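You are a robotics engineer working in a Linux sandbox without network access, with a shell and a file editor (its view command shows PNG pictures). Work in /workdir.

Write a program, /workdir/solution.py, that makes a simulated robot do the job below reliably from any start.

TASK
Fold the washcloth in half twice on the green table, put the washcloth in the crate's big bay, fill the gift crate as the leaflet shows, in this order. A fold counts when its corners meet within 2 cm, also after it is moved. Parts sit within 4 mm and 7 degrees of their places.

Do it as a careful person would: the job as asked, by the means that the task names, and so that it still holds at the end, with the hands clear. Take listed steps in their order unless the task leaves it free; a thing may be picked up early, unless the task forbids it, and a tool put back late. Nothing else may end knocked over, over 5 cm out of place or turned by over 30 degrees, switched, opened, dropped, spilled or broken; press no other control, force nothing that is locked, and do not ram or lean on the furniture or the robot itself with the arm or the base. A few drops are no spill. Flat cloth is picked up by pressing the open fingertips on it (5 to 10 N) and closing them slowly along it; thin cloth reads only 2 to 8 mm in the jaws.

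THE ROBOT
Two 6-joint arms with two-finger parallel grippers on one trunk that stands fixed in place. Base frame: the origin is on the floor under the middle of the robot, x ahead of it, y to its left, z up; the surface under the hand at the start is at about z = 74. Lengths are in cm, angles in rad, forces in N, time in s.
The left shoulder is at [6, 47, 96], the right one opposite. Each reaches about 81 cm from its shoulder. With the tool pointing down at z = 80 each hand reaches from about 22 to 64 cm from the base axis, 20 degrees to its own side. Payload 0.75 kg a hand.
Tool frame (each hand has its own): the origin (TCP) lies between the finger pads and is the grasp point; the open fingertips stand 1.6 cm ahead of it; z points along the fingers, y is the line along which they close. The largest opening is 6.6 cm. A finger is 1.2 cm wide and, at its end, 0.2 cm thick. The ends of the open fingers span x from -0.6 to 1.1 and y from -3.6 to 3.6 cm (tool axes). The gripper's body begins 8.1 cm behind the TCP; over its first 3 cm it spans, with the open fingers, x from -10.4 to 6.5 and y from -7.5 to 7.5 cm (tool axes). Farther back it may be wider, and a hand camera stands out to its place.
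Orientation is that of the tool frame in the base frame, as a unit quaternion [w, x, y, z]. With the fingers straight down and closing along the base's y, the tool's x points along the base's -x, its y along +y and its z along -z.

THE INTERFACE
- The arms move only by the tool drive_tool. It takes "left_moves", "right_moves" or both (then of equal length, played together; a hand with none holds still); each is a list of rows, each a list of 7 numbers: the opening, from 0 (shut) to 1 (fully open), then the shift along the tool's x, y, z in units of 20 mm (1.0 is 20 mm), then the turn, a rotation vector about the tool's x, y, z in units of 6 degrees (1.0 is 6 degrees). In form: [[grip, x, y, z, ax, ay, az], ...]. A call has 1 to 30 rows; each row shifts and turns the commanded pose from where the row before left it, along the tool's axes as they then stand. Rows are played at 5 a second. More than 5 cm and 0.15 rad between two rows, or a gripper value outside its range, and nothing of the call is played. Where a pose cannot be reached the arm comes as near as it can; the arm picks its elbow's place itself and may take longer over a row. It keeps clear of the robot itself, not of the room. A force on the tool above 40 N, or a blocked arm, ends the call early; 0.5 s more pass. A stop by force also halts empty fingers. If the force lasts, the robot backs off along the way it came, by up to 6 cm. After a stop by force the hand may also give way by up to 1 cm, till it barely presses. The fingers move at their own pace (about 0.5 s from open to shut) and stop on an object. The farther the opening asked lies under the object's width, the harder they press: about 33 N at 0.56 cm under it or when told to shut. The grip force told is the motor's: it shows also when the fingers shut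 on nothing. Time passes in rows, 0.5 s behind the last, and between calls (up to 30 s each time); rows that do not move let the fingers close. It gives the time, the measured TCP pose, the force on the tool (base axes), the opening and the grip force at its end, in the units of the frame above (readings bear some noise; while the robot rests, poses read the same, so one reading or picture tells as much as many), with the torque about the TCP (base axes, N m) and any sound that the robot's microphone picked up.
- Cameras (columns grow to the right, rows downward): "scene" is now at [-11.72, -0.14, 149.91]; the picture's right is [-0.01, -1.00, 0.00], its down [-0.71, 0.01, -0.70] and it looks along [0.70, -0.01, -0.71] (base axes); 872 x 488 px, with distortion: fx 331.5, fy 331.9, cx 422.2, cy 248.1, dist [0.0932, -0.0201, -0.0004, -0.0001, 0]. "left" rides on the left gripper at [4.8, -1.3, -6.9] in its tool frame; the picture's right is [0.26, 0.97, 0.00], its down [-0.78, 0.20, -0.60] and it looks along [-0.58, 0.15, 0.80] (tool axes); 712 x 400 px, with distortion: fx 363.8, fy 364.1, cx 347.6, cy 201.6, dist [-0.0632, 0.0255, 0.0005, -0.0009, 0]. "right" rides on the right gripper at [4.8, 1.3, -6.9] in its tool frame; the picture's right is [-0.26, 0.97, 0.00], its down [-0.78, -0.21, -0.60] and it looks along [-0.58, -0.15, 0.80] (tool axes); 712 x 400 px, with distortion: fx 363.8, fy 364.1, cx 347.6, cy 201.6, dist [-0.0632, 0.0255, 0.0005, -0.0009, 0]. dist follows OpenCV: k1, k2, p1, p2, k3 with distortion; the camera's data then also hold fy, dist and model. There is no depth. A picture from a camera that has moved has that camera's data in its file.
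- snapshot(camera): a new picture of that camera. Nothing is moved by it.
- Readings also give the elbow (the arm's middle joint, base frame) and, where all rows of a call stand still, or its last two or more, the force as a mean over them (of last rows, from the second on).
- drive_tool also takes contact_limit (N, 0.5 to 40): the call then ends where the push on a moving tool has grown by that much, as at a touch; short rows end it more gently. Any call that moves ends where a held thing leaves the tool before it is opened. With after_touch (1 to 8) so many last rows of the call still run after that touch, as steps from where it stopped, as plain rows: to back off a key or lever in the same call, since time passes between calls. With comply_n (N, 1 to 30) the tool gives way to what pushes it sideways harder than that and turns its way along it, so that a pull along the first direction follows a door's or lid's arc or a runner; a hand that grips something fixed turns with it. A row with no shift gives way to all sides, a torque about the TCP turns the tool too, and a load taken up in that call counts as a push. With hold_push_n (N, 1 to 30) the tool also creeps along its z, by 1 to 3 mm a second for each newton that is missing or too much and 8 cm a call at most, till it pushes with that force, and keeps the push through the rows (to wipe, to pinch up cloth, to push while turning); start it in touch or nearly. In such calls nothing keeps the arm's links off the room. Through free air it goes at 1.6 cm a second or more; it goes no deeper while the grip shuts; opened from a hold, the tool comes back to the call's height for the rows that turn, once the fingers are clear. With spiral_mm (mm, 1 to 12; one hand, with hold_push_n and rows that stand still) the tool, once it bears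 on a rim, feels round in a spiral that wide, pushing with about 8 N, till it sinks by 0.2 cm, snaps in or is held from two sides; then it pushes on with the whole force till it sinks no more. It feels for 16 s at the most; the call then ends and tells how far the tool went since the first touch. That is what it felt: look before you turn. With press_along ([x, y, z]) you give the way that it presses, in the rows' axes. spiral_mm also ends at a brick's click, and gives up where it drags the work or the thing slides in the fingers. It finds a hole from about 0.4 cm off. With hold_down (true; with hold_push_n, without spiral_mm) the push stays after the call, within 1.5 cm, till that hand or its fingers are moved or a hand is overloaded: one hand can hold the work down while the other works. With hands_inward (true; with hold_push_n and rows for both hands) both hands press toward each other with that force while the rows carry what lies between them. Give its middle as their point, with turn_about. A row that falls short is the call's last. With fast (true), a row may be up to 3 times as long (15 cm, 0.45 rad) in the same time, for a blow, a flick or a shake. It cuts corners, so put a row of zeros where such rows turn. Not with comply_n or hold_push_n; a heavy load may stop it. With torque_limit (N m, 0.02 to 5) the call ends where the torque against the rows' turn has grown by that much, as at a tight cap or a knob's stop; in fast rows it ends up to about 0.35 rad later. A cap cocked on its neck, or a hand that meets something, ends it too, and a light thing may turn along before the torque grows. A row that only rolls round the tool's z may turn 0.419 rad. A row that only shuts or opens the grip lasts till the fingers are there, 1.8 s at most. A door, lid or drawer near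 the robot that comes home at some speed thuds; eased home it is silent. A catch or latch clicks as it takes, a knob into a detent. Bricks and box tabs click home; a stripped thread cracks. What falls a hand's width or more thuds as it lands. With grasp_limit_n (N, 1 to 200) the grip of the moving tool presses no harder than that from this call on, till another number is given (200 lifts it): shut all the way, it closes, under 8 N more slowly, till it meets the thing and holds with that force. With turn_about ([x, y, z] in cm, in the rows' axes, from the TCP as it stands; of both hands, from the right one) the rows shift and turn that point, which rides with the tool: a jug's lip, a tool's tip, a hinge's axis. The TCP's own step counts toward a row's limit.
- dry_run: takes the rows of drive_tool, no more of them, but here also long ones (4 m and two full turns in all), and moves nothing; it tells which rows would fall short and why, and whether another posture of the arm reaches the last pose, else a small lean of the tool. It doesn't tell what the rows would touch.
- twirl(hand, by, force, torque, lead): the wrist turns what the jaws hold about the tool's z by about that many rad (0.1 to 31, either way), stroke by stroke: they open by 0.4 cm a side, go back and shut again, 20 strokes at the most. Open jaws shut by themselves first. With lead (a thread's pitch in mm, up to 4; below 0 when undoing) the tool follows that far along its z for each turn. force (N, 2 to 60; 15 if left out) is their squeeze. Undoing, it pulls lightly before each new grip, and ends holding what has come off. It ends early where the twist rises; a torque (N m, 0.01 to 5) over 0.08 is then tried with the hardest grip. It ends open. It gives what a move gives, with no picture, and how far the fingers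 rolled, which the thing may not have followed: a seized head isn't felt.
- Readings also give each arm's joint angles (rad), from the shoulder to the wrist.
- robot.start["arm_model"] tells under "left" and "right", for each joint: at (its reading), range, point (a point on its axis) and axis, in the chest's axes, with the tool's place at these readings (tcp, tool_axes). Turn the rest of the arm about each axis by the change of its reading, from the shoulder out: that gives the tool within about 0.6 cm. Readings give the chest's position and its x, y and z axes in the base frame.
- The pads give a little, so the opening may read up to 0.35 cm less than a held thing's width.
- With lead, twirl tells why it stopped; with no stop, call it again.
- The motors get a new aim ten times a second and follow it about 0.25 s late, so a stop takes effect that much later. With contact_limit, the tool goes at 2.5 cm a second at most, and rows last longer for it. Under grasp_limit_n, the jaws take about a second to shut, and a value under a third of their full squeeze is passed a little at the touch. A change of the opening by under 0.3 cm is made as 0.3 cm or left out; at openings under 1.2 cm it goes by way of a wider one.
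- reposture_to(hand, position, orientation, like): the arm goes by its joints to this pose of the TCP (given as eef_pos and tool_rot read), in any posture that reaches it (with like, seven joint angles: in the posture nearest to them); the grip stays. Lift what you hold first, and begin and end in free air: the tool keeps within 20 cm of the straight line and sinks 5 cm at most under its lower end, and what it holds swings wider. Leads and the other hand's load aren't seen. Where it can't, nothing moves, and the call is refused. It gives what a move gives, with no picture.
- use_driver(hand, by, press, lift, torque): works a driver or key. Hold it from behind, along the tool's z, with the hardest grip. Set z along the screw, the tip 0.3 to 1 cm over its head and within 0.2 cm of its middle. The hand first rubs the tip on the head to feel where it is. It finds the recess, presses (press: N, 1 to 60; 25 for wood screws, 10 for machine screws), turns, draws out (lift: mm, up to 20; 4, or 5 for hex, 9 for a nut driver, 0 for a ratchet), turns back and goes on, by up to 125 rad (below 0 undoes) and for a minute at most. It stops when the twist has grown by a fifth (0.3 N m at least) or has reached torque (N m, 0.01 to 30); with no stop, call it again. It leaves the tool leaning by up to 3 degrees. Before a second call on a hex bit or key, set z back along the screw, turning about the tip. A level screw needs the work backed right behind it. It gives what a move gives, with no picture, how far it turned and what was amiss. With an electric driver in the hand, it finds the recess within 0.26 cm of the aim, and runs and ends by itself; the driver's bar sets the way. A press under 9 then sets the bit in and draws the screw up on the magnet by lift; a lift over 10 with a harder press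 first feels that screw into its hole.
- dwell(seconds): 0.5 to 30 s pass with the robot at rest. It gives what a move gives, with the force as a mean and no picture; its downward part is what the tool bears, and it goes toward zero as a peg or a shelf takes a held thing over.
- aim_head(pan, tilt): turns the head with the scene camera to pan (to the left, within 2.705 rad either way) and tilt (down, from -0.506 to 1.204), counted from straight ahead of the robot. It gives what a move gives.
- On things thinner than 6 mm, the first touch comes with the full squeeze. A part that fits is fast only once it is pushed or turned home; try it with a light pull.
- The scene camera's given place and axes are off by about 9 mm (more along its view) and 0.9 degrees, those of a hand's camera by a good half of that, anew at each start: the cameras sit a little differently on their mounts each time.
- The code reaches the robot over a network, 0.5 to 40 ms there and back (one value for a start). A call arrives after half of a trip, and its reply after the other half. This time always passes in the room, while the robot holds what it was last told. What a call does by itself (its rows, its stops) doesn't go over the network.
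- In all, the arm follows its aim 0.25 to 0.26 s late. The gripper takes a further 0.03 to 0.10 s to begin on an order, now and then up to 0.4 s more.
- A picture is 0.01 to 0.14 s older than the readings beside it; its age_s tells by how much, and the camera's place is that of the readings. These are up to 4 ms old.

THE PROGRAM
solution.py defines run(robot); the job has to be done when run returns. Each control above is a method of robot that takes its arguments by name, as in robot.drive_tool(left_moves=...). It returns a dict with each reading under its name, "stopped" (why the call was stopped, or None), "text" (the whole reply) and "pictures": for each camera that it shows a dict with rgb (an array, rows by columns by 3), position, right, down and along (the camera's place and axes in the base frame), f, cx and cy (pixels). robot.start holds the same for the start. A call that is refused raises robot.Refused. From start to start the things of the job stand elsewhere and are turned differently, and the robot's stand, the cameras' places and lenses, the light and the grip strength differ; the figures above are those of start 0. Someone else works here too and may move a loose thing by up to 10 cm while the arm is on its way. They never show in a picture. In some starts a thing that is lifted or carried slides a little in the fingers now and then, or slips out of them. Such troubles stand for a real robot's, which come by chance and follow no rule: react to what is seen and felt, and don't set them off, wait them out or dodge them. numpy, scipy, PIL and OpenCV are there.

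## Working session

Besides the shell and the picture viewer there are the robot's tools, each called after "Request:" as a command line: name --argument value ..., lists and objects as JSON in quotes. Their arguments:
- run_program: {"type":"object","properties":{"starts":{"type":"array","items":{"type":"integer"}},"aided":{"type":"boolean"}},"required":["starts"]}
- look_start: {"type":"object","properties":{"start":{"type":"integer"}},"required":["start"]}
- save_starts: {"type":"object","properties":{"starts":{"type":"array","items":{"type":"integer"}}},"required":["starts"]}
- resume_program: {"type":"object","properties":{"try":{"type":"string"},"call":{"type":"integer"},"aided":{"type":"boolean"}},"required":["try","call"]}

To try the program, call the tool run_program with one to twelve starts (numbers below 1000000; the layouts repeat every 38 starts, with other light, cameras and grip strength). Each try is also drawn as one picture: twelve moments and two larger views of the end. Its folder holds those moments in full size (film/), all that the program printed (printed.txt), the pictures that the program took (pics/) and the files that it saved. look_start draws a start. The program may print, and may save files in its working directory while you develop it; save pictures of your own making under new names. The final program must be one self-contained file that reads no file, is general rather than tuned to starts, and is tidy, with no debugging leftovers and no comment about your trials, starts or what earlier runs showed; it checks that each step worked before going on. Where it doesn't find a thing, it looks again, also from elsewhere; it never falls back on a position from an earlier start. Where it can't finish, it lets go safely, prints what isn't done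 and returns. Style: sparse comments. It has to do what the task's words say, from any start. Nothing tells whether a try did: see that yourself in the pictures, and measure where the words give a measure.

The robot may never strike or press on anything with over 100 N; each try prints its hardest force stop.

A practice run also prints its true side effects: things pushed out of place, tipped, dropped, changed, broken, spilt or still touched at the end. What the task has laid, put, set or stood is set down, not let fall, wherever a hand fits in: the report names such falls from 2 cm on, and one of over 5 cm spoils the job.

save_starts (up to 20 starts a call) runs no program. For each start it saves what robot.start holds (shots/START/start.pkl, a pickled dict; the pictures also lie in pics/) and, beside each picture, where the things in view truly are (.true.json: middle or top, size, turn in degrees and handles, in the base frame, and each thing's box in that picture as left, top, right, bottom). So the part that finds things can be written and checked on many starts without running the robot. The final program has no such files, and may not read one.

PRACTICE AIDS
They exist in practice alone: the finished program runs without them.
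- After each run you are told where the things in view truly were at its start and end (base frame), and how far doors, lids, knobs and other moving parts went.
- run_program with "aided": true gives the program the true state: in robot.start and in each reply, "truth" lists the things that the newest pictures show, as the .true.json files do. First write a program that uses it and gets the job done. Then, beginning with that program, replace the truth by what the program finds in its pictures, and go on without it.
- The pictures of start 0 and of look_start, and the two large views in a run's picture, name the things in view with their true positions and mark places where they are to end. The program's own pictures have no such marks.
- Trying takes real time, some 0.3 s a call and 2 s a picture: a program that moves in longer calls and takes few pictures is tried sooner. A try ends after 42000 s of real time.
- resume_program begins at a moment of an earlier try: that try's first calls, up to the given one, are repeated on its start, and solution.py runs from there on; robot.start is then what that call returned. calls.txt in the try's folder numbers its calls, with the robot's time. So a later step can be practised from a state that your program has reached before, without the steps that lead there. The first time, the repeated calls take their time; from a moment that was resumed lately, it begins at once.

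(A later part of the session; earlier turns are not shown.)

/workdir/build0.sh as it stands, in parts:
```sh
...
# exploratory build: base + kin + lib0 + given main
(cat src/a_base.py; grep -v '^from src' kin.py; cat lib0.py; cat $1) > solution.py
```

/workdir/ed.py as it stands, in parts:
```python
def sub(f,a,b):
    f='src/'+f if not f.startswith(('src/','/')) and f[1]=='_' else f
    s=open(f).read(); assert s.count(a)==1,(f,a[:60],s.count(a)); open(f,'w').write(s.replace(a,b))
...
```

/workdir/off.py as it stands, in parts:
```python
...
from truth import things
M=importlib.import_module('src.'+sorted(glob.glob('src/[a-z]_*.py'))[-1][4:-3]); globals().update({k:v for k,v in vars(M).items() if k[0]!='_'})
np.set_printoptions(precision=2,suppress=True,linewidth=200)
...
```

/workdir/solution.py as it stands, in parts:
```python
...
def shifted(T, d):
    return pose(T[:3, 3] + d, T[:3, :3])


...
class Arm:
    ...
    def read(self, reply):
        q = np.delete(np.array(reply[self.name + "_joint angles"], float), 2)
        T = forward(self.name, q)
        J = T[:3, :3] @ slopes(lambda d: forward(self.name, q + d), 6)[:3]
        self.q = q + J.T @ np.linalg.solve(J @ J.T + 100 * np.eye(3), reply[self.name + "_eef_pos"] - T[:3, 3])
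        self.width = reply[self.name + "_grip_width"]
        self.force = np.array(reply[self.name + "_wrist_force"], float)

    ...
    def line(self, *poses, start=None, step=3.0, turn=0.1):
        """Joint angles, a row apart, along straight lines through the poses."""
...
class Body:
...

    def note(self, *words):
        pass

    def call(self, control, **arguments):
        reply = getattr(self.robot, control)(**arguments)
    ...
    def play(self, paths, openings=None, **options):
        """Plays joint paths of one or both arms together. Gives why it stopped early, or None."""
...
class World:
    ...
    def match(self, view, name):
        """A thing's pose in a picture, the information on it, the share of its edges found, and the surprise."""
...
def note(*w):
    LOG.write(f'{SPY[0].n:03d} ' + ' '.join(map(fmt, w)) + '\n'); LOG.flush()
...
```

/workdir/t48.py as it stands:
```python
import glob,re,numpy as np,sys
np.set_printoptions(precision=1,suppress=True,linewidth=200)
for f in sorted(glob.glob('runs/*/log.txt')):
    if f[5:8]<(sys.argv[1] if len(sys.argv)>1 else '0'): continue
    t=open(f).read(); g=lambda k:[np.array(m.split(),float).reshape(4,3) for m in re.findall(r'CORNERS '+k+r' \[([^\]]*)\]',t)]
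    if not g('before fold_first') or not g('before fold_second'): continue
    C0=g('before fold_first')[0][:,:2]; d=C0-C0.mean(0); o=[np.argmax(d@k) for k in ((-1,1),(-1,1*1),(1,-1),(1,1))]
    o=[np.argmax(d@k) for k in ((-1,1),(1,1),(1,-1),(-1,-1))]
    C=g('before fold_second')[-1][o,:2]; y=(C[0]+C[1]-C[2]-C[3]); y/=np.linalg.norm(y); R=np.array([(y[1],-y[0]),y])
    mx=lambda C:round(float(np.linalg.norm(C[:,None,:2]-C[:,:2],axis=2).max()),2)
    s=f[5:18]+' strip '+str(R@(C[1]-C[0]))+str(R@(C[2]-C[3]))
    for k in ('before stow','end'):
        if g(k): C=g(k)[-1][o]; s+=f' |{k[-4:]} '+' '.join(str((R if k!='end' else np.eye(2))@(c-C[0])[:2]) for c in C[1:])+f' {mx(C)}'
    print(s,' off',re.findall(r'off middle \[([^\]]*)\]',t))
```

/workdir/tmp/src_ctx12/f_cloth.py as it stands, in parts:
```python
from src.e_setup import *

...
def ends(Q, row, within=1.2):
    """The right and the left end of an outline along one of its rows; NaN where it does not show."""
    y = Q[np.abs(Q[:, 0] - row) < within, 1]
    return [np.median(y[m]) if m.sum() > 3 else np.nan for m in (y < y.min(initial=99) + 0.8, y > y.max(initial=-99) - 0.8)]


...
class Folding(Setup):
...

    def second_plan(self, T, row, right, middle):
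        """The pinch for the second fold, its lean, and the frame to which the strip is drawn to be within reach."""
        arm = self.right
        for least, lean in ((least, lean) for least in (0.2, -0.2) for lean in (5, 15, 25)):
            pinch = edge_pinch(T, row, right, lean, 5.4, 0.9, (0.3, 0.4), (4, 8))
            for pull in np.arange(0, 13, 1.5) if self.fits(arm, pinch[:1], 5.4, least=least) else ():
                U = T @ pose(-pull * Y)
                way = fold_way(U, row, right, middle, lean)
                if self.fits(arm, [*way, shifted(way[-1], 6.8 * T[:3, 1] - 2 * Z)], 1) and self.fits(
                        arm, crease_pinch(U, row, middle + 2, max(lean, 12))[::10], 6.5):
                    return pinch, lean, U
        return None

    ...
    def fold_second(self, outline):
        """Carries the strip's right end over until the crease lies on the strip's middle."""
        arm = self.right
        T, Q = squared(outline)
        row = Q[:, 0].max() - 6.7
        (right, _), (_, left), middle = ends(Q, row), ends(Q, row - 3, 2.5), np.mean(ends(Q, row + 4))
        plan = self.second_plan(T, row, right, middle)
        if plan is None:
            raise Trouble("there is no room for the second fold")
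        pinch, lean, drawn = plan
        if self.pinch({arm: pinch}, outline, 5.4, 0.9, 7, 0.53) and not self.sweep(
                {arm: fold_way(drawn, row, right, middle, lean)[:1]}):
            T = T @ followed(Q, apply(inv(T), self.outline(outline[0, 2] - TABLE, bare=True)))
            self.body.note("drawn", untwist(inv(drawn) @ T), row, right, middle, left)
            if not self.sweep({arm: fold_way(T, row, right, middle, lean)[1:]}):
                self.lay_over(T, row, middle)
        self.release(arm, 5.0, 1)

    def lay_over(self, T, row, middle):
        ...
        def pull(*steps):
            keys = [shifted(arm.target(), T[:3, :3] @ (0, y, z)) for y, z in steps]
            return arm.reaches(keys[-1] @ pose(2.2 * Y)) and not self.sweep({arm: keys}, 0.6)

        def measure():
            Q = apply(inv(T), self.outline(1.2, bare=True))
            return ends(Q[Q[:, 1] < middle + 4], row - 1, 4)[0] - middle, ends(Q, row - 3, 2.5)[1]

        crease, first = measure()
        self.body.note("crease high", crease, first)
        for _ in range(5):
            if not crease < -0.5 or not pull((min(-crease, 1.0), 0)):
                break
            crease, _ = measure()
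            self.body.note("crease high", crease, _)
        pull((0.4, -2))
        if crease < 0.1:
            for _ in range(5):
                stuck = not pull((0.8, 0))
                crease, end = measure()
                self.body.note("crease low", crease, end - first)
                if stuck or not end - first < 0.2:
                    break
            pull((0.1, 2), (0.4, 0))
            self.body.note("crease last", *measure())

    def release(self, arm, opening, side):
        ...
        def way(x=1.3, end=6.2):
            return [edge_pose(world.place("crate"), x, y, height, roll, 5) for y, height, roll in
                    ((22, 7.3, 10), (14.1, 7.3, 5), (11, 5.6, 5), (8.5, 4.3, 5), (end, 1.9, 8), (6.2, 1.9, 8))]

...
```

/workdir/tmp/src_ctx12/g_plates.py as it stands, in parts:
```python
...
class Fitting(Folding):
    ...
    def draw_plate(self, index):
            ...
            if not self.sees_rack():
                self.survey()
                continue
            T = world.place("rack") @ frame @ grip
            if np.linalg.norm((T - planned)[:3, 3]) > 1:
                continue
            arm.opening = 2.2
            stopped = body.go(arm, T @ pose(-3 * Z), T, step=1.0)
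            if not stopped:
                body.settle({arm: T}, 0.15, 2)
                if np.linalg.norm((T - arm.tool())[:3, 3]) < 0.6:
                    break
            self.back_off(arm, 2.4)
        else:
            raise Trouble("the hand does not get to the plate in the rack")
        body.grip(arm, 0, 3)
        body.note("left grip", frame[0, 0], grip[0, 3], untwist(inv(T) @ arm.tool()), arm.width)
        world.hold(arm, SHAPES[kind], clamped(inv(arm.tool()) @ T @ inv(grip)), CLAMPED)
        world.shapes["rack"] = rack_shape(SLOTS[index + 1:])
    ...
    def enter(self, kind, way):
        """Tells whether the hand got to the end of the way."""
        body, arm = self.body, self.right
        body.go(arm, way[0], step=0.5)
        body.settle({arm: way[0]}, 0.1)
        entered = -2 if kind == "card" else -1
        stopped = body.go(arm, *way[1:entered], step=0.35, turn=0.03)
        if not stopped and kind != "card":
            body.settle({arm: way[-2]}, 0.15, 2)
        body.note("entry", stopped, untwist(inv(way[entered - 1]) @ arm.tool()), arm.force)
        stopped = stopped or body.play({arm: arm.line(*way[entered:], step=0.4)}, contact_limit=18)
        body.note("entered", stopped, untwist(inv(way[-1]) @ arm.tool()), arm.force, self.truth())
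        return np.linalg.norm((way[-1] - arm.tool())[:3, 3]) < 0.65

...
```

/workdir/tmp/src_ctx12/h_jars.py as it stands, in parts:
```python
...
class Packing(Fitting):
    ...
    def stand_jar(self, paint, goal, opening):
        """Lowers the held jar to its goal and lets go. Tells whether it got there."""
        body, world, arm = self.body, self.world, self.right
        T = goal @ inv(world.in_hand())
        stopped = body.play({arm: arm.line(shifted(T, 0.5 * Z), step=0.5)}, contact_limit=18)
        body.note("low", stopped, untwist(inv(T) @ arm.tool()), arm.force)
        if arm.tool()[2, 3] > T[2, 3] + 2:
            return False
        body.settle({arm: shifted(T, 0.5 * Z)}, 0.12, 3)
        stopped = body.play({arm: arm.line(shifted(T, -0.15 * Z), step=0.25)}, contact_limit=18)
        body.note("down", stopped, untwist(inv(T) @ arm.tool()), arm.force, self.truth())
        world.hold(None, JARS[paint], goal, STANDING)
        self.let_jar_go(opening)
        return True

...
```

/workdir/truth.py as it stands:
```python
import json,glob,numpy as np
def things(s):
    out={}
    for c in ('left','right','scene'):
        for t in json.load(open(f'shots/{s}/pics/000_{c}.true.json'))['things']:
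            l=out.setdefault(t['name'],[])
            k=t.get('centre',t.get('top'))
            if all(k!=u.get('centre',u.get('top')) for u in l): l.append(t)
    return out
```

```bash
cd /workdir && python3 - <<'E'
from ed import *
sub('g_plates.py','''        stopped = stopped or body.play({arm: arm.line(*way[entered:], step=0.4)}, contact_limit=18)
''','''        if not stopped:
            body.play({arm: arm.line(*way[entered:], step=0.4)}, contact_limit=18)
''')
sub('h_jars.py','''        stopped = body.play({arm: arm.line(shifted(T, 0.5 * Z), step=0.5)}, contact_limit=18)
        body.note("low", stopped, ''','''        body.play({arm: arm.line(shifted(T, 0.5 * Z), step=0.5)}, contact_limit=18)
        body.note("low", ''')
sub('h_jars.py','''        stopped = body.play({arm: arm.line(shifted(T, -0.15 * Z), step=0.25)}, contact_limit=18)
        body.note("down", stopped, ''','''        body.play({arm: arm.line(shifted(T, -0.15 * Z), step=0.25)}, contact_limit=18)
        body.note("down", ''')
sub('f_cloth.py','''(right, _), (_, left), middle = ends(Q, row), ends(Q, row - 3, 2.5), np.mean(ends(Q, row + 4))''','''right, middle = ends(Q, row)[0], np.mean(ends(Q, row + 4))''')
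sub('f_cloth.py','row, right, middle, left)','row, right, middle)')
sub('f_cloth.py','''            crease, _ = measure()
            self.body.note("crease high", crease, _)''','''            crease = measure()[0]
            self.body.note("crease high", crease)''')
sub('f_cloth.py','''                stuck = not pull((0.8, 0))
                crease, end = measure()
                self.body.note("crease low", crease, end - first)
                if stuck or not end - first < 0.2:
                    break
''','''                if not pull((0.8, 0)) or not measure()[1] - first < 0.2:
                    break
''')
sub('f_cloth.py','''            self.body.note("crease last", *measure())
''','')
E
cat > build.sh <<'E'
#!/bin/bash
# build.sh [extra files...]: concatenates src/*.py (and dev mains) into solution.py; without extras the dev hooks are stripped
python3 - "$@" <<'PY'
import sys,glob,re
parts=[]
for f in sorted(glob.glob('src/[a-z]_*.py'))+sys.argv[1:]:
    t=''.join(l for l in open(f) if not l.startswith('from src.'))
    parts.append(t.strip('\n'))
s='\n\n\n'.join(parts)+'\n'
if len(sys.argv)==1:
    s=s.replace('''    def note(self, *words):
        pass

''','')
    s=''.join(l for l in s.splitlines(True) if not re.match(r'\s*(self\.)?body\.note\(',l))
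    assert 'note(' not in s and 'truth' not in s
open('solution.py','w').write(s)
PY
python3 -m py_compile solution.py && wc -l solution.py
E
cat > lint.py <<'E'
import ast,re,collections
s=open('solution.py').read(); t=ast.parse(s)
for f in ast.walk(t):
    if isinstance(f,ast.FunctionDef):
        st={n.id for n in ast.walk(f) if isinstance(n,ast.Name) and isinstance(n.ctx,ast.Store)}|{a.arg for a in f.args.args}
        ld={n.id for n in ast.walk(f) if isinstance(n,ast.Name) and isinstance(n.ctx,ast.Load)}
        u=st-ld-{'_','self'}
        if u: print('unused in',f.name,u)
words=collections.Counter(re.findall(r'\w+',s))
for n in ast.walk(t):
    if isinstance(n,(ast.FunctionDef,ast.ClassDef)) and words[n.name]<2: print('never used',n.name)
for n in t.body:
    if isinstance(n,ast.Assign):
        for m in ast.walk(n.targets[0]):
            if isinstance(m,ast.Name) and words[m.id]<2: print('never used',m.id)
import builtins,symtable
g={x.get_name() for x in symtable.symtable(s,'s','exec').get_symbols() if x.is_assigned() or x.is_imported() or x.is_namespace()}|set(dir(builtins))
def walk(tb):
    for x in tb.get_symbols():
        if x.is_global() and x.is_referenced() and x.get_name() not in g: print('undefined',x.get_name(),tb.get_name())
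    for c in tb.get_children(): walk(c)
walk(symtable.symtable(s,'s','exec'))
print('long lines',[(i+1,len(l)) for i,l in enumerate(s.splitlines()) if len(l)>125])
E
./build.sh && python3 lint.py
```

```text
2008 solution.py
never used run
long lines [(1333, 127), (1813, 126)]
```

Request:
run_program --starts '[170,152,179]'

```text
start 170: the program ran to its end; ended at 485 s after 345 calls; force stops 0; side effects: none; picture: runs/076_start170/film.png
truly, at the start (base frame, cm): washcloth middle [44.8, 1.3, 74.4], its own corners [[31.1, 17.0, 74.3], [28.8, -12.3, 74.3], [58.0, -14.3, 74.4], [60.8, 14.5, 74.3]], 99% lying open; green table top [65.5, -8.0, 74.0], turned -90.0 degrees; crate's big bay top [38.3, -28.3, 74.6], turned -90.0 degrees; long divider middle [47.2, 33.4, 76.5], turned -94.0 degrees; short divider middle [42.9, 36.9, 76.5], turned -94.0 degrees; short divider middle [38.4, 37.2, 76.5], turned -94.0 degrees; gift card middle [40.0, 26.7, 77.2], turned -94.0 degrees; bath oil bottle middle [61.2, -41.7, 78.9], turned -34.0 degrees; bath foam bottle middle [62.5, -22.3, 78.9], turned -63.0 degrees; bath salt jar middle [55.4, -53.5, 77.7], turned -9.0 degrees; body scrub jar middle [80.7, -40.8, 77.7], turned 47.0 degrees; body butter jar middle [54.4, -23.4, 77.2], turned 180.0 degrees; clay mask jar middle [64.0, -33.2, 77.2], turned 14.0 degrees; gift crate middle [38.0, -35.0, 76.6], turned -90.0 degrees; divider rack middle [42.7, 33.7, 74.7], turned -94.0 degrees
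truly, at the end (base frame, cm): washcloth middle [40.3, -25.3, 76.2], its own corners [[46.9, -18.8, 77.6], [45.7, -19.7, 78.9], [46.3, -18.9, 78.9], [46.7, -19.3, 77.7]], 23% lying open; green table top [65.5, -8.0, 74.0], turned -90.0 degrees; crate's big bay top [38.3, -28.3, 74.6], turned -90.0 degrees; long divider middle [38.1, -45.0, 76.7], turned 180.0 degrees; short divider middle [41.4, -45.1, 76.7], turned -90.0 degrees; short divider middle [34.9, -45.0, 76.7], turned -90.0 degrees; gift card middle [27.9, -29.0, 78.0], turned -90.0 degrees; bath oil bottle middle [44.7, -41.9, 79.5], turned 10.0 degrees; bath foam bottle middle [44.3, -48.5, 79.5], turned -42.0 degrees; bath salt jar middle [38.1, -41.7, 78.3], turned 43.0 degrees; body scrub jar middle [38.0, -48.4, 78.3], turned 87.0 degrees; body butter jar middle [31.7, -41.9, 77.8], turned -161.0 degrees; clay mask jar middle [31.6, -48.3, 77.8], turned 46.0 degrees; gift crate middle [38.0, -35.0, 76.6], turned -90.0 degrees; divider rack middle [42.4, 33.8, 74.7], turned -93.0 degrees

start 152: the program ran to its end; ended at 68 s after 42 calls; force stops 0; side effects: none; picture: runs/076_start152/film.png
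truly, at the start (base frame, cm): washcloth middle [48.6, 6.9, 74.4], its own corners [[33.4, 21.1, 74.3], [34.1, -8.1, 74.3], [63.3, -7.2, 74.4], [63.1, 21.8, 74.3]], 98% lying open; green table top [65.5, -3.0, 74.0], turned -90.0 degrees; crate's big bay top [38.3, -23.3, 74.6], turned -90.0 degrees; long divider middle [42.2, 31.2, 76.5], turned -108.0 degrees; short divider middle [38.9, 35.6, 76.5], turned -108.0 degrees; short divider middle [34.6, 37.0, 76.5], turned -108.0 degrees; gift card middle [33.6, 26.4, 77.2], turned -108.0 degrees; bath oil bottle middle [68.2, -17.7, 78.9], turned -158.0 degrees; bath foam bottle middle [60.1, -37.6, 78.9], turned 52.0 degrees; bath salt jar middle [54.5, -25.8, 77.7], turned -105.0 degrees; body scrub jar middle [79.7, -38.3, 77.7], turned 30.0 degrees; body butter jar middle [56.4, -52.3, 77.2], turned 41.0 degrees; clay mask jar middle [55.2, -18.2, 77.2], turned -180.0 degrees; gift crate middle [38.0, -30.0, 76.6], turned -90.0 degrees; divider rack middle [37.9, 32.6, 74.7], turned -108.0 degrees
truly, at the end (base frame, cm): washcloth middle [38.2, 5.4, 74.6], its own corners [[44.4, 19.8, 74.3], [44.3, -10.0, 74.4], [44.9, -8.8, 74.9], [45.6, 20.8, 74.8]], 52% lying open; green table top [65.5, -3.0, 74.0], turned -90.0 degrees; crate's big bay top [38.3, -23.3, 74.6], turned -90.0 degrees; long divider middle [42.2, 31.2, 76.5], turned -108.0 degrees; short divider middle [38.9, 35.6, 76.5], turned -108.0 degrees; short divider middle [34.6, 37.0, 76.5], turned -108.0 degrees; gift card middle [33.6, 26.4, 77.2], turned -108.0 degrees; bath oil bottle middle [68.2, -17.7, 78.9], turned -158.0 degrees; bath foam bottle middle [60.1, -37.6, 78.9], turned 52.0 degrees; bath salt jar middle [54.5, -25.8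, 77.7], turned -105.0 degrees; body scrub jar middle [79.7, -38.3, 77.7], turned 30.0 degrees; body butter jar middle [56.4, -52.3, 77.2], turned 41.0 degrees; clay mask jar middle [61.6, -19.7, 77.2], turned -180.0 degrees; divider rack middle [37.9, 32.6, 74.7], turned -108.0 degrees; gift crate middle [38.0, -30.0, 76.6], turned -90.0 degrees
Stopped: there is no room for the second fold. Not done: the washcloth, the long divider, the first short divider, the second short divider, the orange jar, the blue jar, the pink jar, the green jar, the white jar, the black jar, the gift card, clearing the hands.

start 179: the program ran to its end; ended at 497 s after 351 calls; force stops 0; side effects: none; picture: runs/076_start179/film.png
truly, at the start (base frame, cm): washcloth middle [46.8, 6.9, 74.4], its own corners [[32.2, 21.8, 74.3], [31.7, -7.6, 74.3], [60.9, -7.8, 74.4], [61.8, 21.2, 74.3]], 99% lying open; green table top [65.5, -3.0, 74.0], turned -90.0 degrees; crate's big bay top [38.3, -23.3, 74.6], turned -90.0 degrees; long divider middle [49.5, 31.2, 76.5], turned -108.0 degrees; short divider middle [46.2, 35.6, 76.5], turned -108.0 degrees; short divider middle [41.9, 37.0, 76.5], turned -108.0 degrees; gift card middle [40.9, 26.4, 77.2], turned -108.0 degrees; bath oil bottle middle [65.8, -50.3, 78.9], turned 148.0 degrees; bath foam bottle middle [66.1, -8.0, 78.9], turned 111.0 degrees; bath salt jar middle [56.0, -38.0, 77.7], turned 125.0 degrees; body scrub jar middle [79.1, -39.1, 77.7], turned 106.0 degrees; body butter jar middle [62.8, -26.6, 77.2], turned 171.0 degrees; clay mask jar middle [61.7, -18.3, 77.2], turned -77.0 degrees; gift crate middle [38.0, -30.0, 76.6], turned -90.0 degrees
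truly, at the end (base frame, cm): washcloth middle [40.2, -20.8, 76.0], its own corners [[46.7, -13.8, 75.9], [45.6, -14.7, 78.1], [46.2, -13.8, 78.4], [46.9, -13.8, 77.3]], 24% lying open; green table top [65.5, -3.0, 74.0], turned -90.0 degrees; crate's big bay top [38.3, -23.3, 74.6], turned -90.0 degrees; long divider middle [38.4, -40.1, 76.7], turned 180.0 degrees; short divider middle [41.6, -40.1, 76.7], turned -90.0 degrees; short divider middle [35.2, -40.1, 76.7], turned -89.0 degrees; gift card middle [33.0, 5.5, 74.1], turned -92.0 degrees; bath oil bottle middle [44.5, -37.0, 79.5], turned -167.0 degrees; bath foam bottle middle [44.9, -43.5, 79.5], turned 122.0 degrees; bath salt jar middle [38.4, -36.8, 78.3], turned 70.0 degrees; body scrub jar middle [38.3, -43.3, 78.3], turned 144.0 degrees; body butter jar middle [31.6, -37.0, 77.8], turned 76.0 degrees; clay mask jar middle [31.9, -43.4, 77.8], turned -149.0 degrees; gift crate middle [38.0, -30.0, 76.6], turned -90.0 degrees; divider rack middle [45.0, 32.6, 74.7], turned -107.0 degrees
Stopped: the card plate has fallen. Not done: the gift card, clearing the hands.
```

View /workdir/runs/076_start179/film.png

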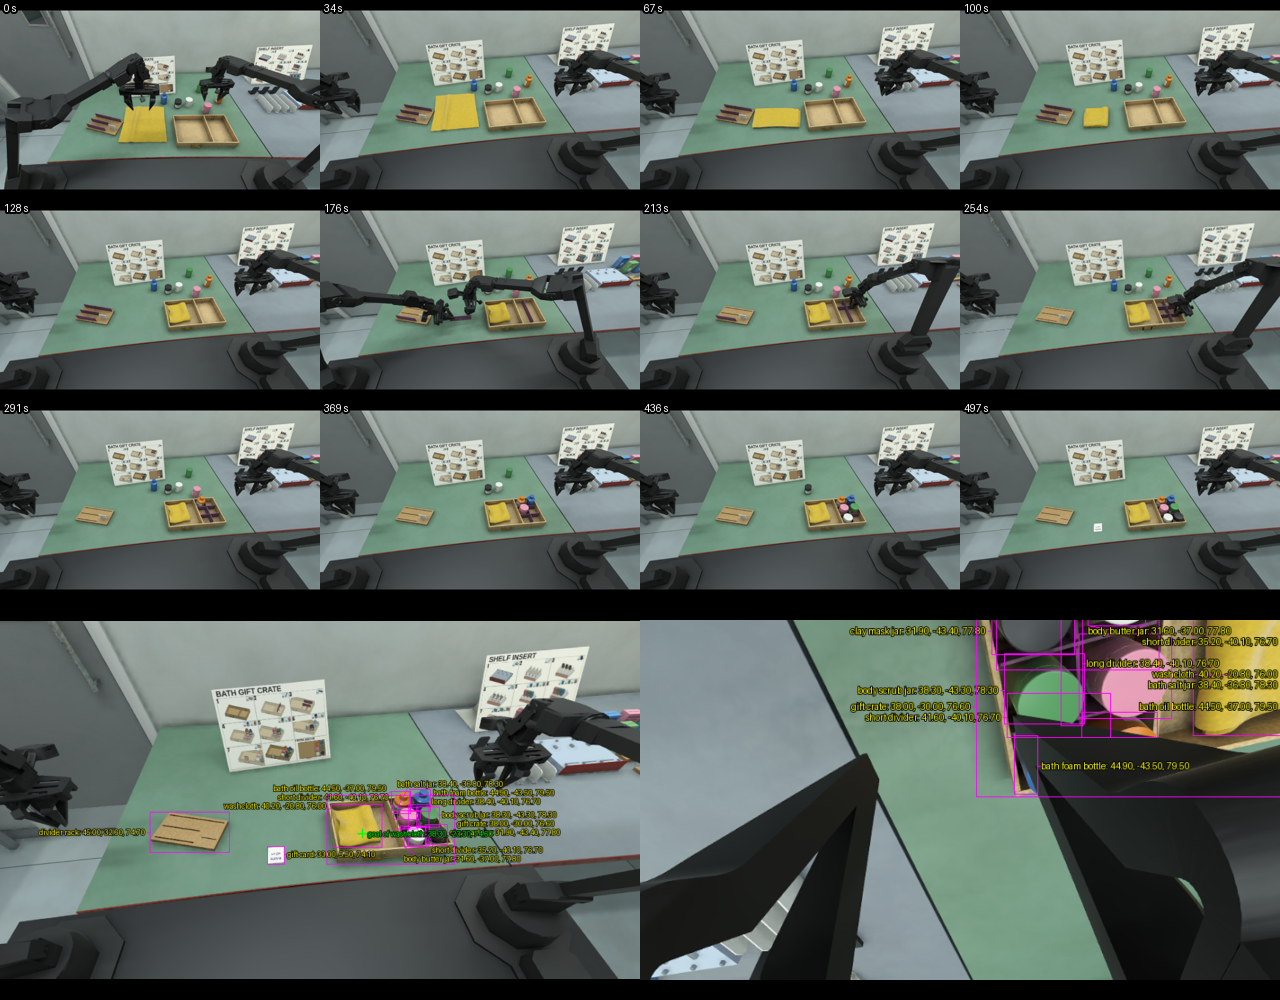

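```bash
cd /workdir
tail -22 runs/076_start179/calls.txt | cut -c1-220; ls runs/076_start179/pics | tail -8; ls runs/076_start152/pics | tail -8; cat pics.py
```

```text
330 468.7 s drive_tool
331 469.8 s drive_tool
332 470.8 s drive_tool
333 471.5 s drive_tool
334 472.2 s drive_tool
335 472.9 s drive_tool
336 474.1 s drive_tool
337 476.7 s drive_tool
338 476.7 s snapshot
339 480.2 s drive_tool
340 480.2 s snapshot
341 482.3 s drive_tool
342 483.0 s drive_tool
343 483.8 s drive_tool
344 485.3 s drive_tool
345 486.8 s drive_tool
346 489.7 s drive_tool
347 491.4 s drive_tool
348 492.1 s reposture_to
349 492.9 s reposture_to
350 496.7 s drive_tool
351 496.7 s snapshot
358_right.json
358_right.png
367_right.json
367_right.png
369_left.json
369_left.png
381_scene.json
381_scene.png
034_scene.json
034_scene.png
043_scene.json
043_scene.png
050_scene.json
050_scene.png
051_scene.json
051_scene.png
import sys,glob,cv2
from dev import grid
# pics.py run cols scale names...
run=sorted(glob.glob('runs/'+sys.argv[1]+'*'))[0]; n=int(sys.argv[2]); k=float(sys.argv[3])
fs=[]
for a in sys.argv[4:] or ['']:
    crop=None
    if ':' in a: a,c=a.split(':'); crop=list(map(int,c.split(',')))
    for f in sorted(glob.glob(f'{run}/{a}.png' if '/' in a else f'{run}/pics/*{a}*.png')): fs.append((f,crop))
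ims=[]
for f,c in fs:
    im=cv2.imread(f)
    if c: im=im[c[1]:c[3],c[0]:c[2]]
    im=cv2.resize(im,None,fx=k,fy=k,interpolation=cv2.INTER_AREA if k<1 else cv2.INTER_CUBIC)
    cv2.putText(im,f.split('/')[-1][:-4],(3,14),0,.45,(0,0,255),1); ims.append(im)
grid(ims,n); print(len(ims))
```

```bash
cd /workdir && tail -52 runs/076_start179/calls.txt | head -32 | cut -c1-220 | tr '\n' ';'; ls runs/076_start179/pics | grep png | tail -12; ls runs/076_start179; python3 pics.py 076_start179 2 0.9 $(ls runs/076_start179/pics | grep png | tail -7 | head -6 | sed 's/.png//')
```

```text
300 424.8 s drive_tool;301 427.5 s drive_tool;302 428.2 s drive_tool;303 430.0 s drive_tool;304 431.9 s drive_tool;305 432.0 s snapshot;306 434.1 s reposture_to;307 436.0 s drive_tool;308 436.0 s snapshot;309 439.5 s drive_tool;310 439.6 s snapshot;311 440.8 s drive_tool;312 440.8 s snapshot;313 442.6 s drive_tool;314 443.7 s drive_tool;315 445.4 s drive_tool;316 452.3 s drive_tool;317 453.7 s drive_tool;318 453.7 s snapshot;319 455.6 s drive_tool;320 458.1 s drive_tool;321 458.8 s drive_tool;322 459.6 s drive_tool;323 460.3 s drive_tool;324 461.6 s drive_tool;325 464.2 s drive_tool;326 464.3 s snapshot;327 466.1 s drive_tool;328 466.9 s drive_tool;329 466.9 s snapshot;330 468.7 s drive_tool;331 469.8 s drive_tool;318_right.png
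324_right.png
333_right.png
336_scene.png
338_right.png
340_right.png
346_right.png
355_right.png
358_right.png
367_right.png
369_left.png
381_scene.png
calls.txt
film
film.png
pics
printed.txt
solution.py
6
```

View /workdir/tmp/m.png

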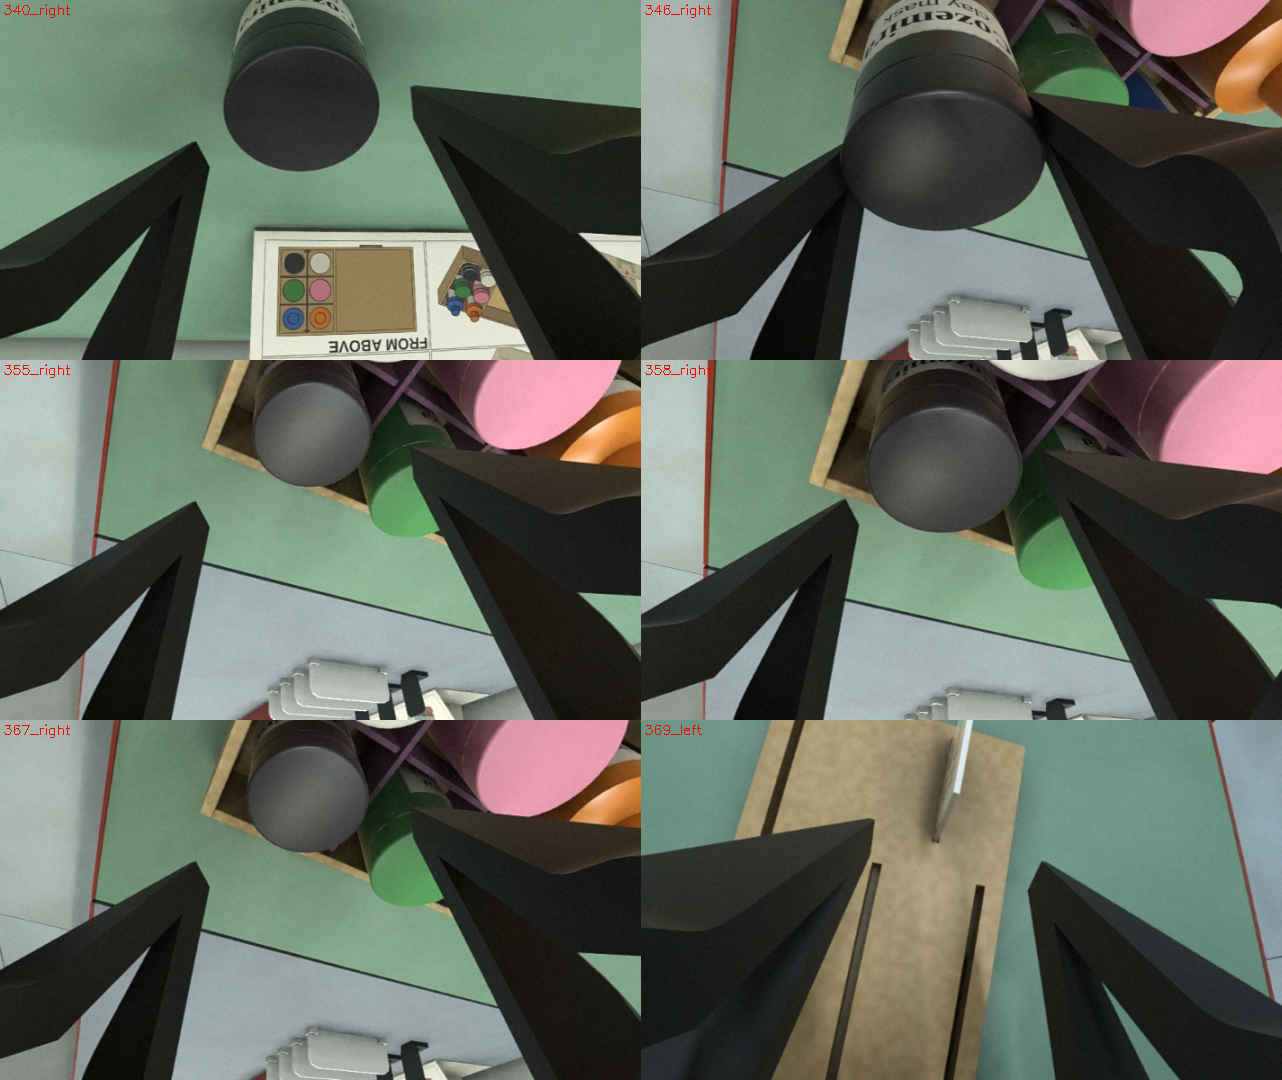

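```bash
cd /workdir && cat off.py && cat t21.py && python3 pics.py 076_start152 2 1.6 034_scene:200,120,600,380 051_scene:200,120,600,380
```

```text
"""offline helpers: a job from a checkpoint or from the truth, pictures from run folders"""
import glob,json,pickle,importlib,sys
import numpy as np,cv2
from truth import things
M=importlib.import_module('src.'+sorted(glob.glob('src/[a-z]_*.py'))[-1][4:-3]); globals().update({k:v for k,v in vars(M).items() if k[0]!='_'})
np.set_printoptions(precision=2,suppress=True,linewidth=200)
class Fake:
    Refused=Exception
    def __init__(s,n=0): s.start=pickle.load(open(f'shots/{n}/start.pkl','rb'))
def rundir(run): return sorted(glob.glob(f'runs/{run}*'))[0]
def from_cp(run,tag,cls=None):
    job=(cls or Setup)(Fake()); d=pickle.load(open(f'{rundir(run)}/cp_{tag}.pkl','rb')); d['body'].pop('robot',None)
    if len(d['world']['x'])==48: d['world']['x']=np.r_[d['world']['x'],np.zeros(6)]; d['world']['cov']=np.pad(d['world']['cov'],(0,6)); d['world']['tones']=d['body'].pop('tones')
    for k,v in d.get('shapes',{}).items(): job.world.shapes[k]=Shape(*v)
    job.__dict__.update(d['job']); job.world.__dict__.update(d['world']); job.body.__dict__.update(d['body'])
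    for a,x in zip(job.arms,d['arms']): a.__dict__.update(x); a.error=job.world.x[PARTS[a.name]]
    job.world.holder=getattr(job,d['holder']) if d.get('holder') else None
    return job
def pic(path):
    p=json.load(open(path[:-4]+'.json')); p['rgb']=cv2.imread(path)[...,::-1]; return p
def view_of(job,run,name):
    v=View(pic(f'{rundir(run)}/pics/{name}.png')); cam=name.split('_')[1]; v.arm=None if cam=='scene' else getattr(job.body,cam)
    if v.arm: v.arm.mask_fingers(v)
    v.sort_colours(job.world.tones[cam][0]); return v
NAMES={'orange':'bath oil bottle','blue':'bath foam bottle','pink':'bath salt jar','green':'body scrub jar','white':'body butter jar','black':'clay mask jar'}
def mid(t): return np.array(t.get('centre',t.get('top')))
def from_truth(s,cls=None):
    job=(cls or Setup)(Fake(s)); t=things(s); w=job.world
    yaw=lambda n: np.radians([v for k,v in t[n][0].items() if 'yaw' in k or 'turn' in k][0])
    w.x[PARTS['crate']]=*(mid(t["crate's big bay"][0])[:2]-(0,6.7)),0
    if 'divider rack' not in t: t['divider rack']=[dict(t['long divider'][0])]; r=t['divider rack'][0]; r['centre']=mid(r)-rz(r['yaw'])@vec(0,4.5,0)
    w.x[PARTS['rack']]=*mid(t['divider rack'][0])[:2],yaw('divider rack'); w.found={'crate','rack'}
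    w.jars={k:vec(*mid(t[n][0])[:2],74) for k,n in NAMES.items() if n in t}
    if 'gift leaflet' in t:
        R=rexp(Z*(yaw('gift leaflet')+np.pi/2)); w.leaflet=pose(vec(*mid(t['gift leaflet'][0])[:2],74)-R@vec(9.7,0,0),R@ry(20))
    for a in job.arms: a.aim=a.q=a.joints(pose((36,45*a.side,101),DOWN))
    return job,t
from off import *
import time
for s in map(int,sys.argv[1:]) if sys.argv[1:] else range(38):
    job,t=from_truth(s,Folding); w=job.world; w.front=w.x[6]-14.8
    C=np.array(t['washcloth'][0]['own_corners']); T,Q=squared(C)
    Q=Q[:,:2]; corners=np.array([Q[np.argmax(Q@d)] for d in ((-1,1),(-1,-1),(1,-1),(1,1))])
    t0=time.time()
    try: plan=job.drape_plan(T,corners)
    except Trouble as e: print(s,e); continue
    L,R=job.arms; a,b=(apply(plan[k][1][-1],1.6*Z) for k in (L,R)); yaw=np.degrees(np.arctan2(*(b-a)[:2]*(1,-1)))
    half=[np.linalg.norm(apply(plan[k][0][0],1.6*Z)[:2]-C.mean(0)[:2]) for k in (L,R)]
    S=pose(vec(*(b+unit(a-b)*half[1])[:2],74),rz(yaw)); p2=job.second_plan(S,6.8,-15.4,0)
    print(s,S[:2,3].round(1),round(yaw),'inset',(14.8-np.array(half)).round(1),'lean',[round(np.degrees(np.arccos(-plan[k][0][0][2,2]))) for k in (L,R)],'cloth %.1f'%w.clearance(apply(S,STRIP),floor=False),'f2',p2 and ('%.1f'%job.room(R,R.joints(p2[0][0]),5.4,floor=False),p2[1],round(float(S[1,3]-p2[2][1,3]),1)),'%.0fs'%(time.time()-t0),end=' | ' if s%2==0 else '\n')
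2
```

View /workdir/tmp/m.png

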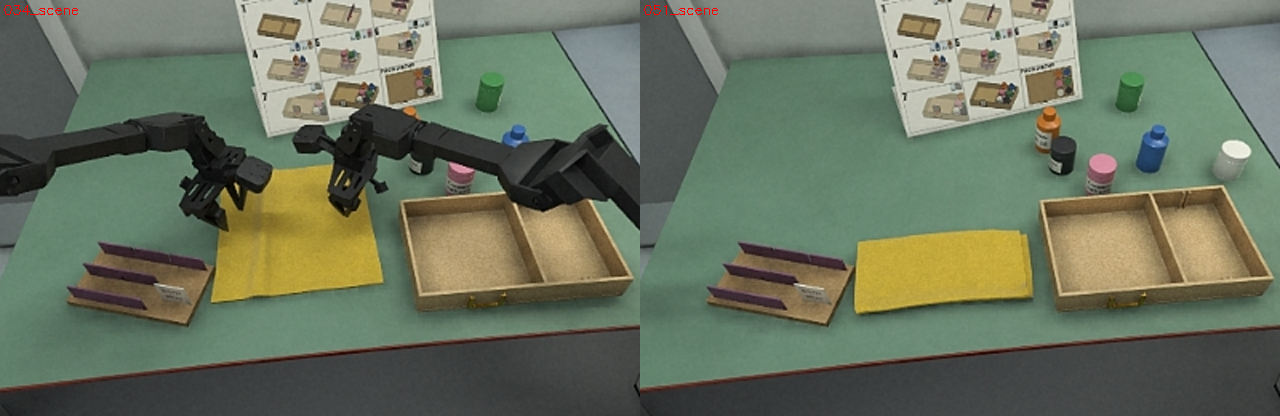

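```bash
cd /workdir && python3 t48.py 074; python3 t21.py; cat start0/pics/000_scene.true.json 2>/dev/null | head -5; python3 - <<'E'
import json
t=json.load(open('shots/0/pics/000_scene.true.json'))
for x in (t['things'] if isinstance(t,dict) else t):
    if x['name'] in('washcloth',"crate's big bay",'gift card'): print(x)
print([k for k in t] if isinstance(t,dict) else '')
E
```

```text
075_start119/ strip [1.2 1.1][0.7 1.1] |stow [1. 1.] [1. 1.] [ 0.5 -0.2] 1.42 |end [0.9 0.6] [0.6 0.6] [ 0.3 -0.2] 1.08  off ['0.23 0.38']
075_start125/ strip [0.4 1.1][0.4 1.4] |stow [0.4 1.2] [-0.4  1.4] [-0.8 -0.1] 1.72 |end [-0.5 -0.3] [-1.4 -0.1] [-1.1 -1.2] 1.63  off ['-0.13  0.2 ']
075_start135/ strip [1.2 1.2][0.8 1.2] |stow [1.2 1.1] [1.  1.2] [0.2 0.1] 1.63 |end [ 1.  -0.1] [ 0.9 -0.1] [ 0.1 -1. ] 1.27  off ['0.22 0.42']
075_start80/l strip [1.2 0.8][0.5 1.2] |stow [1.2 0.8] [0.1 1.5] [ 0.3 -0.4] 1.92 |end [0.1 0. ] [-0.7  0.1] [-0.5 -1.4] 1.52  off ['0.38 0.09']
0 [33.5  5.3] 5 inset [4.2 4.2] lean [9, 13] cloth 0.1 f2 ('-0.1', 5, 9.0) 3s | 1 [32.   6.1] 0 inset [4.2 4.2] lean [9, 9] cloth 0.5 f2 ('0.2', 15, 7.5) 1s
2 [32.  -3.1] 0 inset [4.2 4.2] lean [9, 9] cloth 3.0 f2 ('1.0', 5, 0.0) 3s | 3 [32.  -3.1] 0 inset [4.2 4.2] lean [9, 9] cloth 3.0 f2 ('1.0', 5, 0.0) 3s
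4 [35.  -3.9] 5 inset [4.2 4.2] lean [13, 5] cloth 0.9 f2 ('0.6', 5, 0.0) 1s | 5 [35.   1.5] 5 inset [4.2 4.2] lean [9, 9] cloth 1.0 f2 ('1.0', 5, 6.0) 1s
6 [32.  -3.1] 0 inset [4.2 4.2] lean [9, 9] cloth 3.0 f2 ('1.0', 5, 0.0) 3s | 7 [32.   6.9] 0 inset [4.2 4.2] lean [9, 9] cloth 3.0 f2 ('1.0', 5, 9.0) 3s
8 [32.   6.9] 0 inset [4.2 4.2] lean [9, 9] cloth 3.0 f2 ('1.0', 5, 9.0) 3s | 9 [32.   6.9] 0 inset [4.2 4.2] lean [9, 17] cloth 3.0 f2 ('1.0', 5, 9.0) 3s
10 [32.   5.7] 0 inset [4.2 4.2] lean [9, 9] cloth -0.0 f2 ('-0.1', 5, 7.5) 2s | 11 [39.5  8.5] -10 inset [4.1 4.2] lean [29, 17] cloth 3.0 f2 ('1.8', 25, 11.8) 4s
12 [32.   6.9] 0 inset [4.2 4.2] lean [9, 9] cloth 2.1 f2 ('1.0', 5, 9.0) 3s | 13 [33.5  6.5] -5 inset [4.2 4.2] lean [5, 21] cloth -0.1 f2 ('0.3', 25, 7.5) 2s
14 [33.5  5.3] 5 inset [4.7 4.2] lean [9, 13] cloth 0.4 f2 ('-0.1', 5, 9.0) 6s | 15 [35.   6.5] 0 inset [4.2 4.2] lean [9, 13] cloth 0.5 f2 ('0.6', 5, 10.5) 6s
16 [32.   1.9] 0 inset [4.2 4.2] lean [9, 9] cloth 3.0 f2 ('1.0', 5, 4.5) 1s | 17 [32.   6.9] 0 inset [4.2 4.2] lean [9, 9] cloth 3.0 f2 ('1.0', 5, 9.0) 4s
18 [32.   1.9] 0 inset [4.2 4.2] lean [9, 9] cloth 3.0 f2 ('1.0', 5, 4.5) 3s | 19 [32.   6.9] 0 inset [4.2 4.2] lean [9, 9] cloth 0.7 f2 ('1.0', 5, 9.0) 2s
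20 [32.   5.8] 0 inset [4.1 4.1] lean [9, 9] cloth -0.3 f2 ('-0.1', 5, 7.5) 2s | 21 [32.   6.9] 0 inset [4.2 4.2] lean [9, 17] cloth 0.9 f2 ('1.0', 5, 9.0) 1s
22 [32.  -3.1] 0 inset [4.2 4.2] lean [9, 9] cloth 3.0 f2 ('1.0', 5, 0.0) 3s | 23 [32.   6.9] 0 inset [4.2 4.2] lean [9, 9] cloth 2.8 f2 ('1.0', 5, 9.0) 2s
24 [32.   6.9] 0 inset [4.2 4.2] lean [9, 9] cloth 2.2 f2 ('1.0', 5, 9.0) 2s | 25 [32.  -3.1] 0 inset [4.2 4.2] lean [9, 9] cloth 3.0 f2 ('1.0', 5, 0.0) 3s
26 [32.  -3.1] 0 inset [4.2 4.2] lean [9, 9] cloth 3.0 f2 ('1.0', 5, 0.0) 3s | 27 [32.   5.7] 0 inset [4.2 4.2] lean [9, 9] cloth -0.1 f2 ('-0.1', 5, 7.5) 3s
28 [32.   6.9] 0 inset [4.2 4.2] lean [9, 9] cloth 3.0 f2 ('1.0', 5, 9.0) 3s | 29 [32.   6.9] 0 inset [4.2 4.2] lean [9, 13] cloth 1.4 f2 ('1.0', 5, 9.0) 1s
30 [32.   6.1] 0 inset [4.2 4.2] lean [9, 9] cloth 0.0 f2 ('0.2', 15, 7.5) 7s | 31 [32.   6.9] 0 inset [4.2 4.2] lean [9, 9] cloth 0.9 f2 ('1.0', 5, 9.0) 2s
32 [32.   6.5] 0 inset [4.2 4.2] lean [9, 9] cloth 0.7 f2 ('0.6', 5, 9.0) 3s | 33 [35.   0.2] 5 inset [4.3 4.3] lean [9, 9] cloth 0.2 f2 ('-0.1', 5, 4.5) 1s
34 [32.   6.5] 0 inset [4.2 4.2] lean [9, 9] cloth 0.7 f2 ('0.6', 5, 9.0) 2s | 35 [32.   1.9] 0 inset [4.2 4.2] lean [9, 9] cloth 3.0 f2 ('1.0', 5, 4.5) 4s
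36 [32.   6.9] 0 inset [4.2 4.2] lean [9, 9] cloth 2.8 f2 ('1.0', 5, 9.0) 3s | 37 [32.   6.9] 0 inset [4.2 4.2] lean [9, 9] cloth 3.0 f2 ('1.0', 5, 9.0) 4s
{'name': 'washcloth', 'centre': [48.6, 6.9, 74.4], 'corners': [[33.4, 21.1, 74.3], [34.1, -8.1, 74.3], [63.3, -7.2, 74.4], [63.1, 21.8, 74.3]], 'top_z': 75.8, 'own_corners': [[33.4, 21.1, 74.3], [34.1, -8.1, 74.3], [63.3, -7.2, 74.4], [63.1, 21.8, 74.3]], 'lies_open': 0.98, 'box': [339, 236, 451, 320]}
{'name': "crate's big bay", 'top': [38.3, -23.3, 74.6], 'size': [19.6, 19.2], 'yaw': -90.0}
{'name': 'gift card', 'centre': [33.6, 26.4, 77.2], 'size': [5.0, 0.2, 5.6], 'yaw': -108.0, 'tilt': 0, 'foot_top_z': [74.4, 80.0], 'box': [304, 304, 326, 320]}
['time_s', 'things']
```

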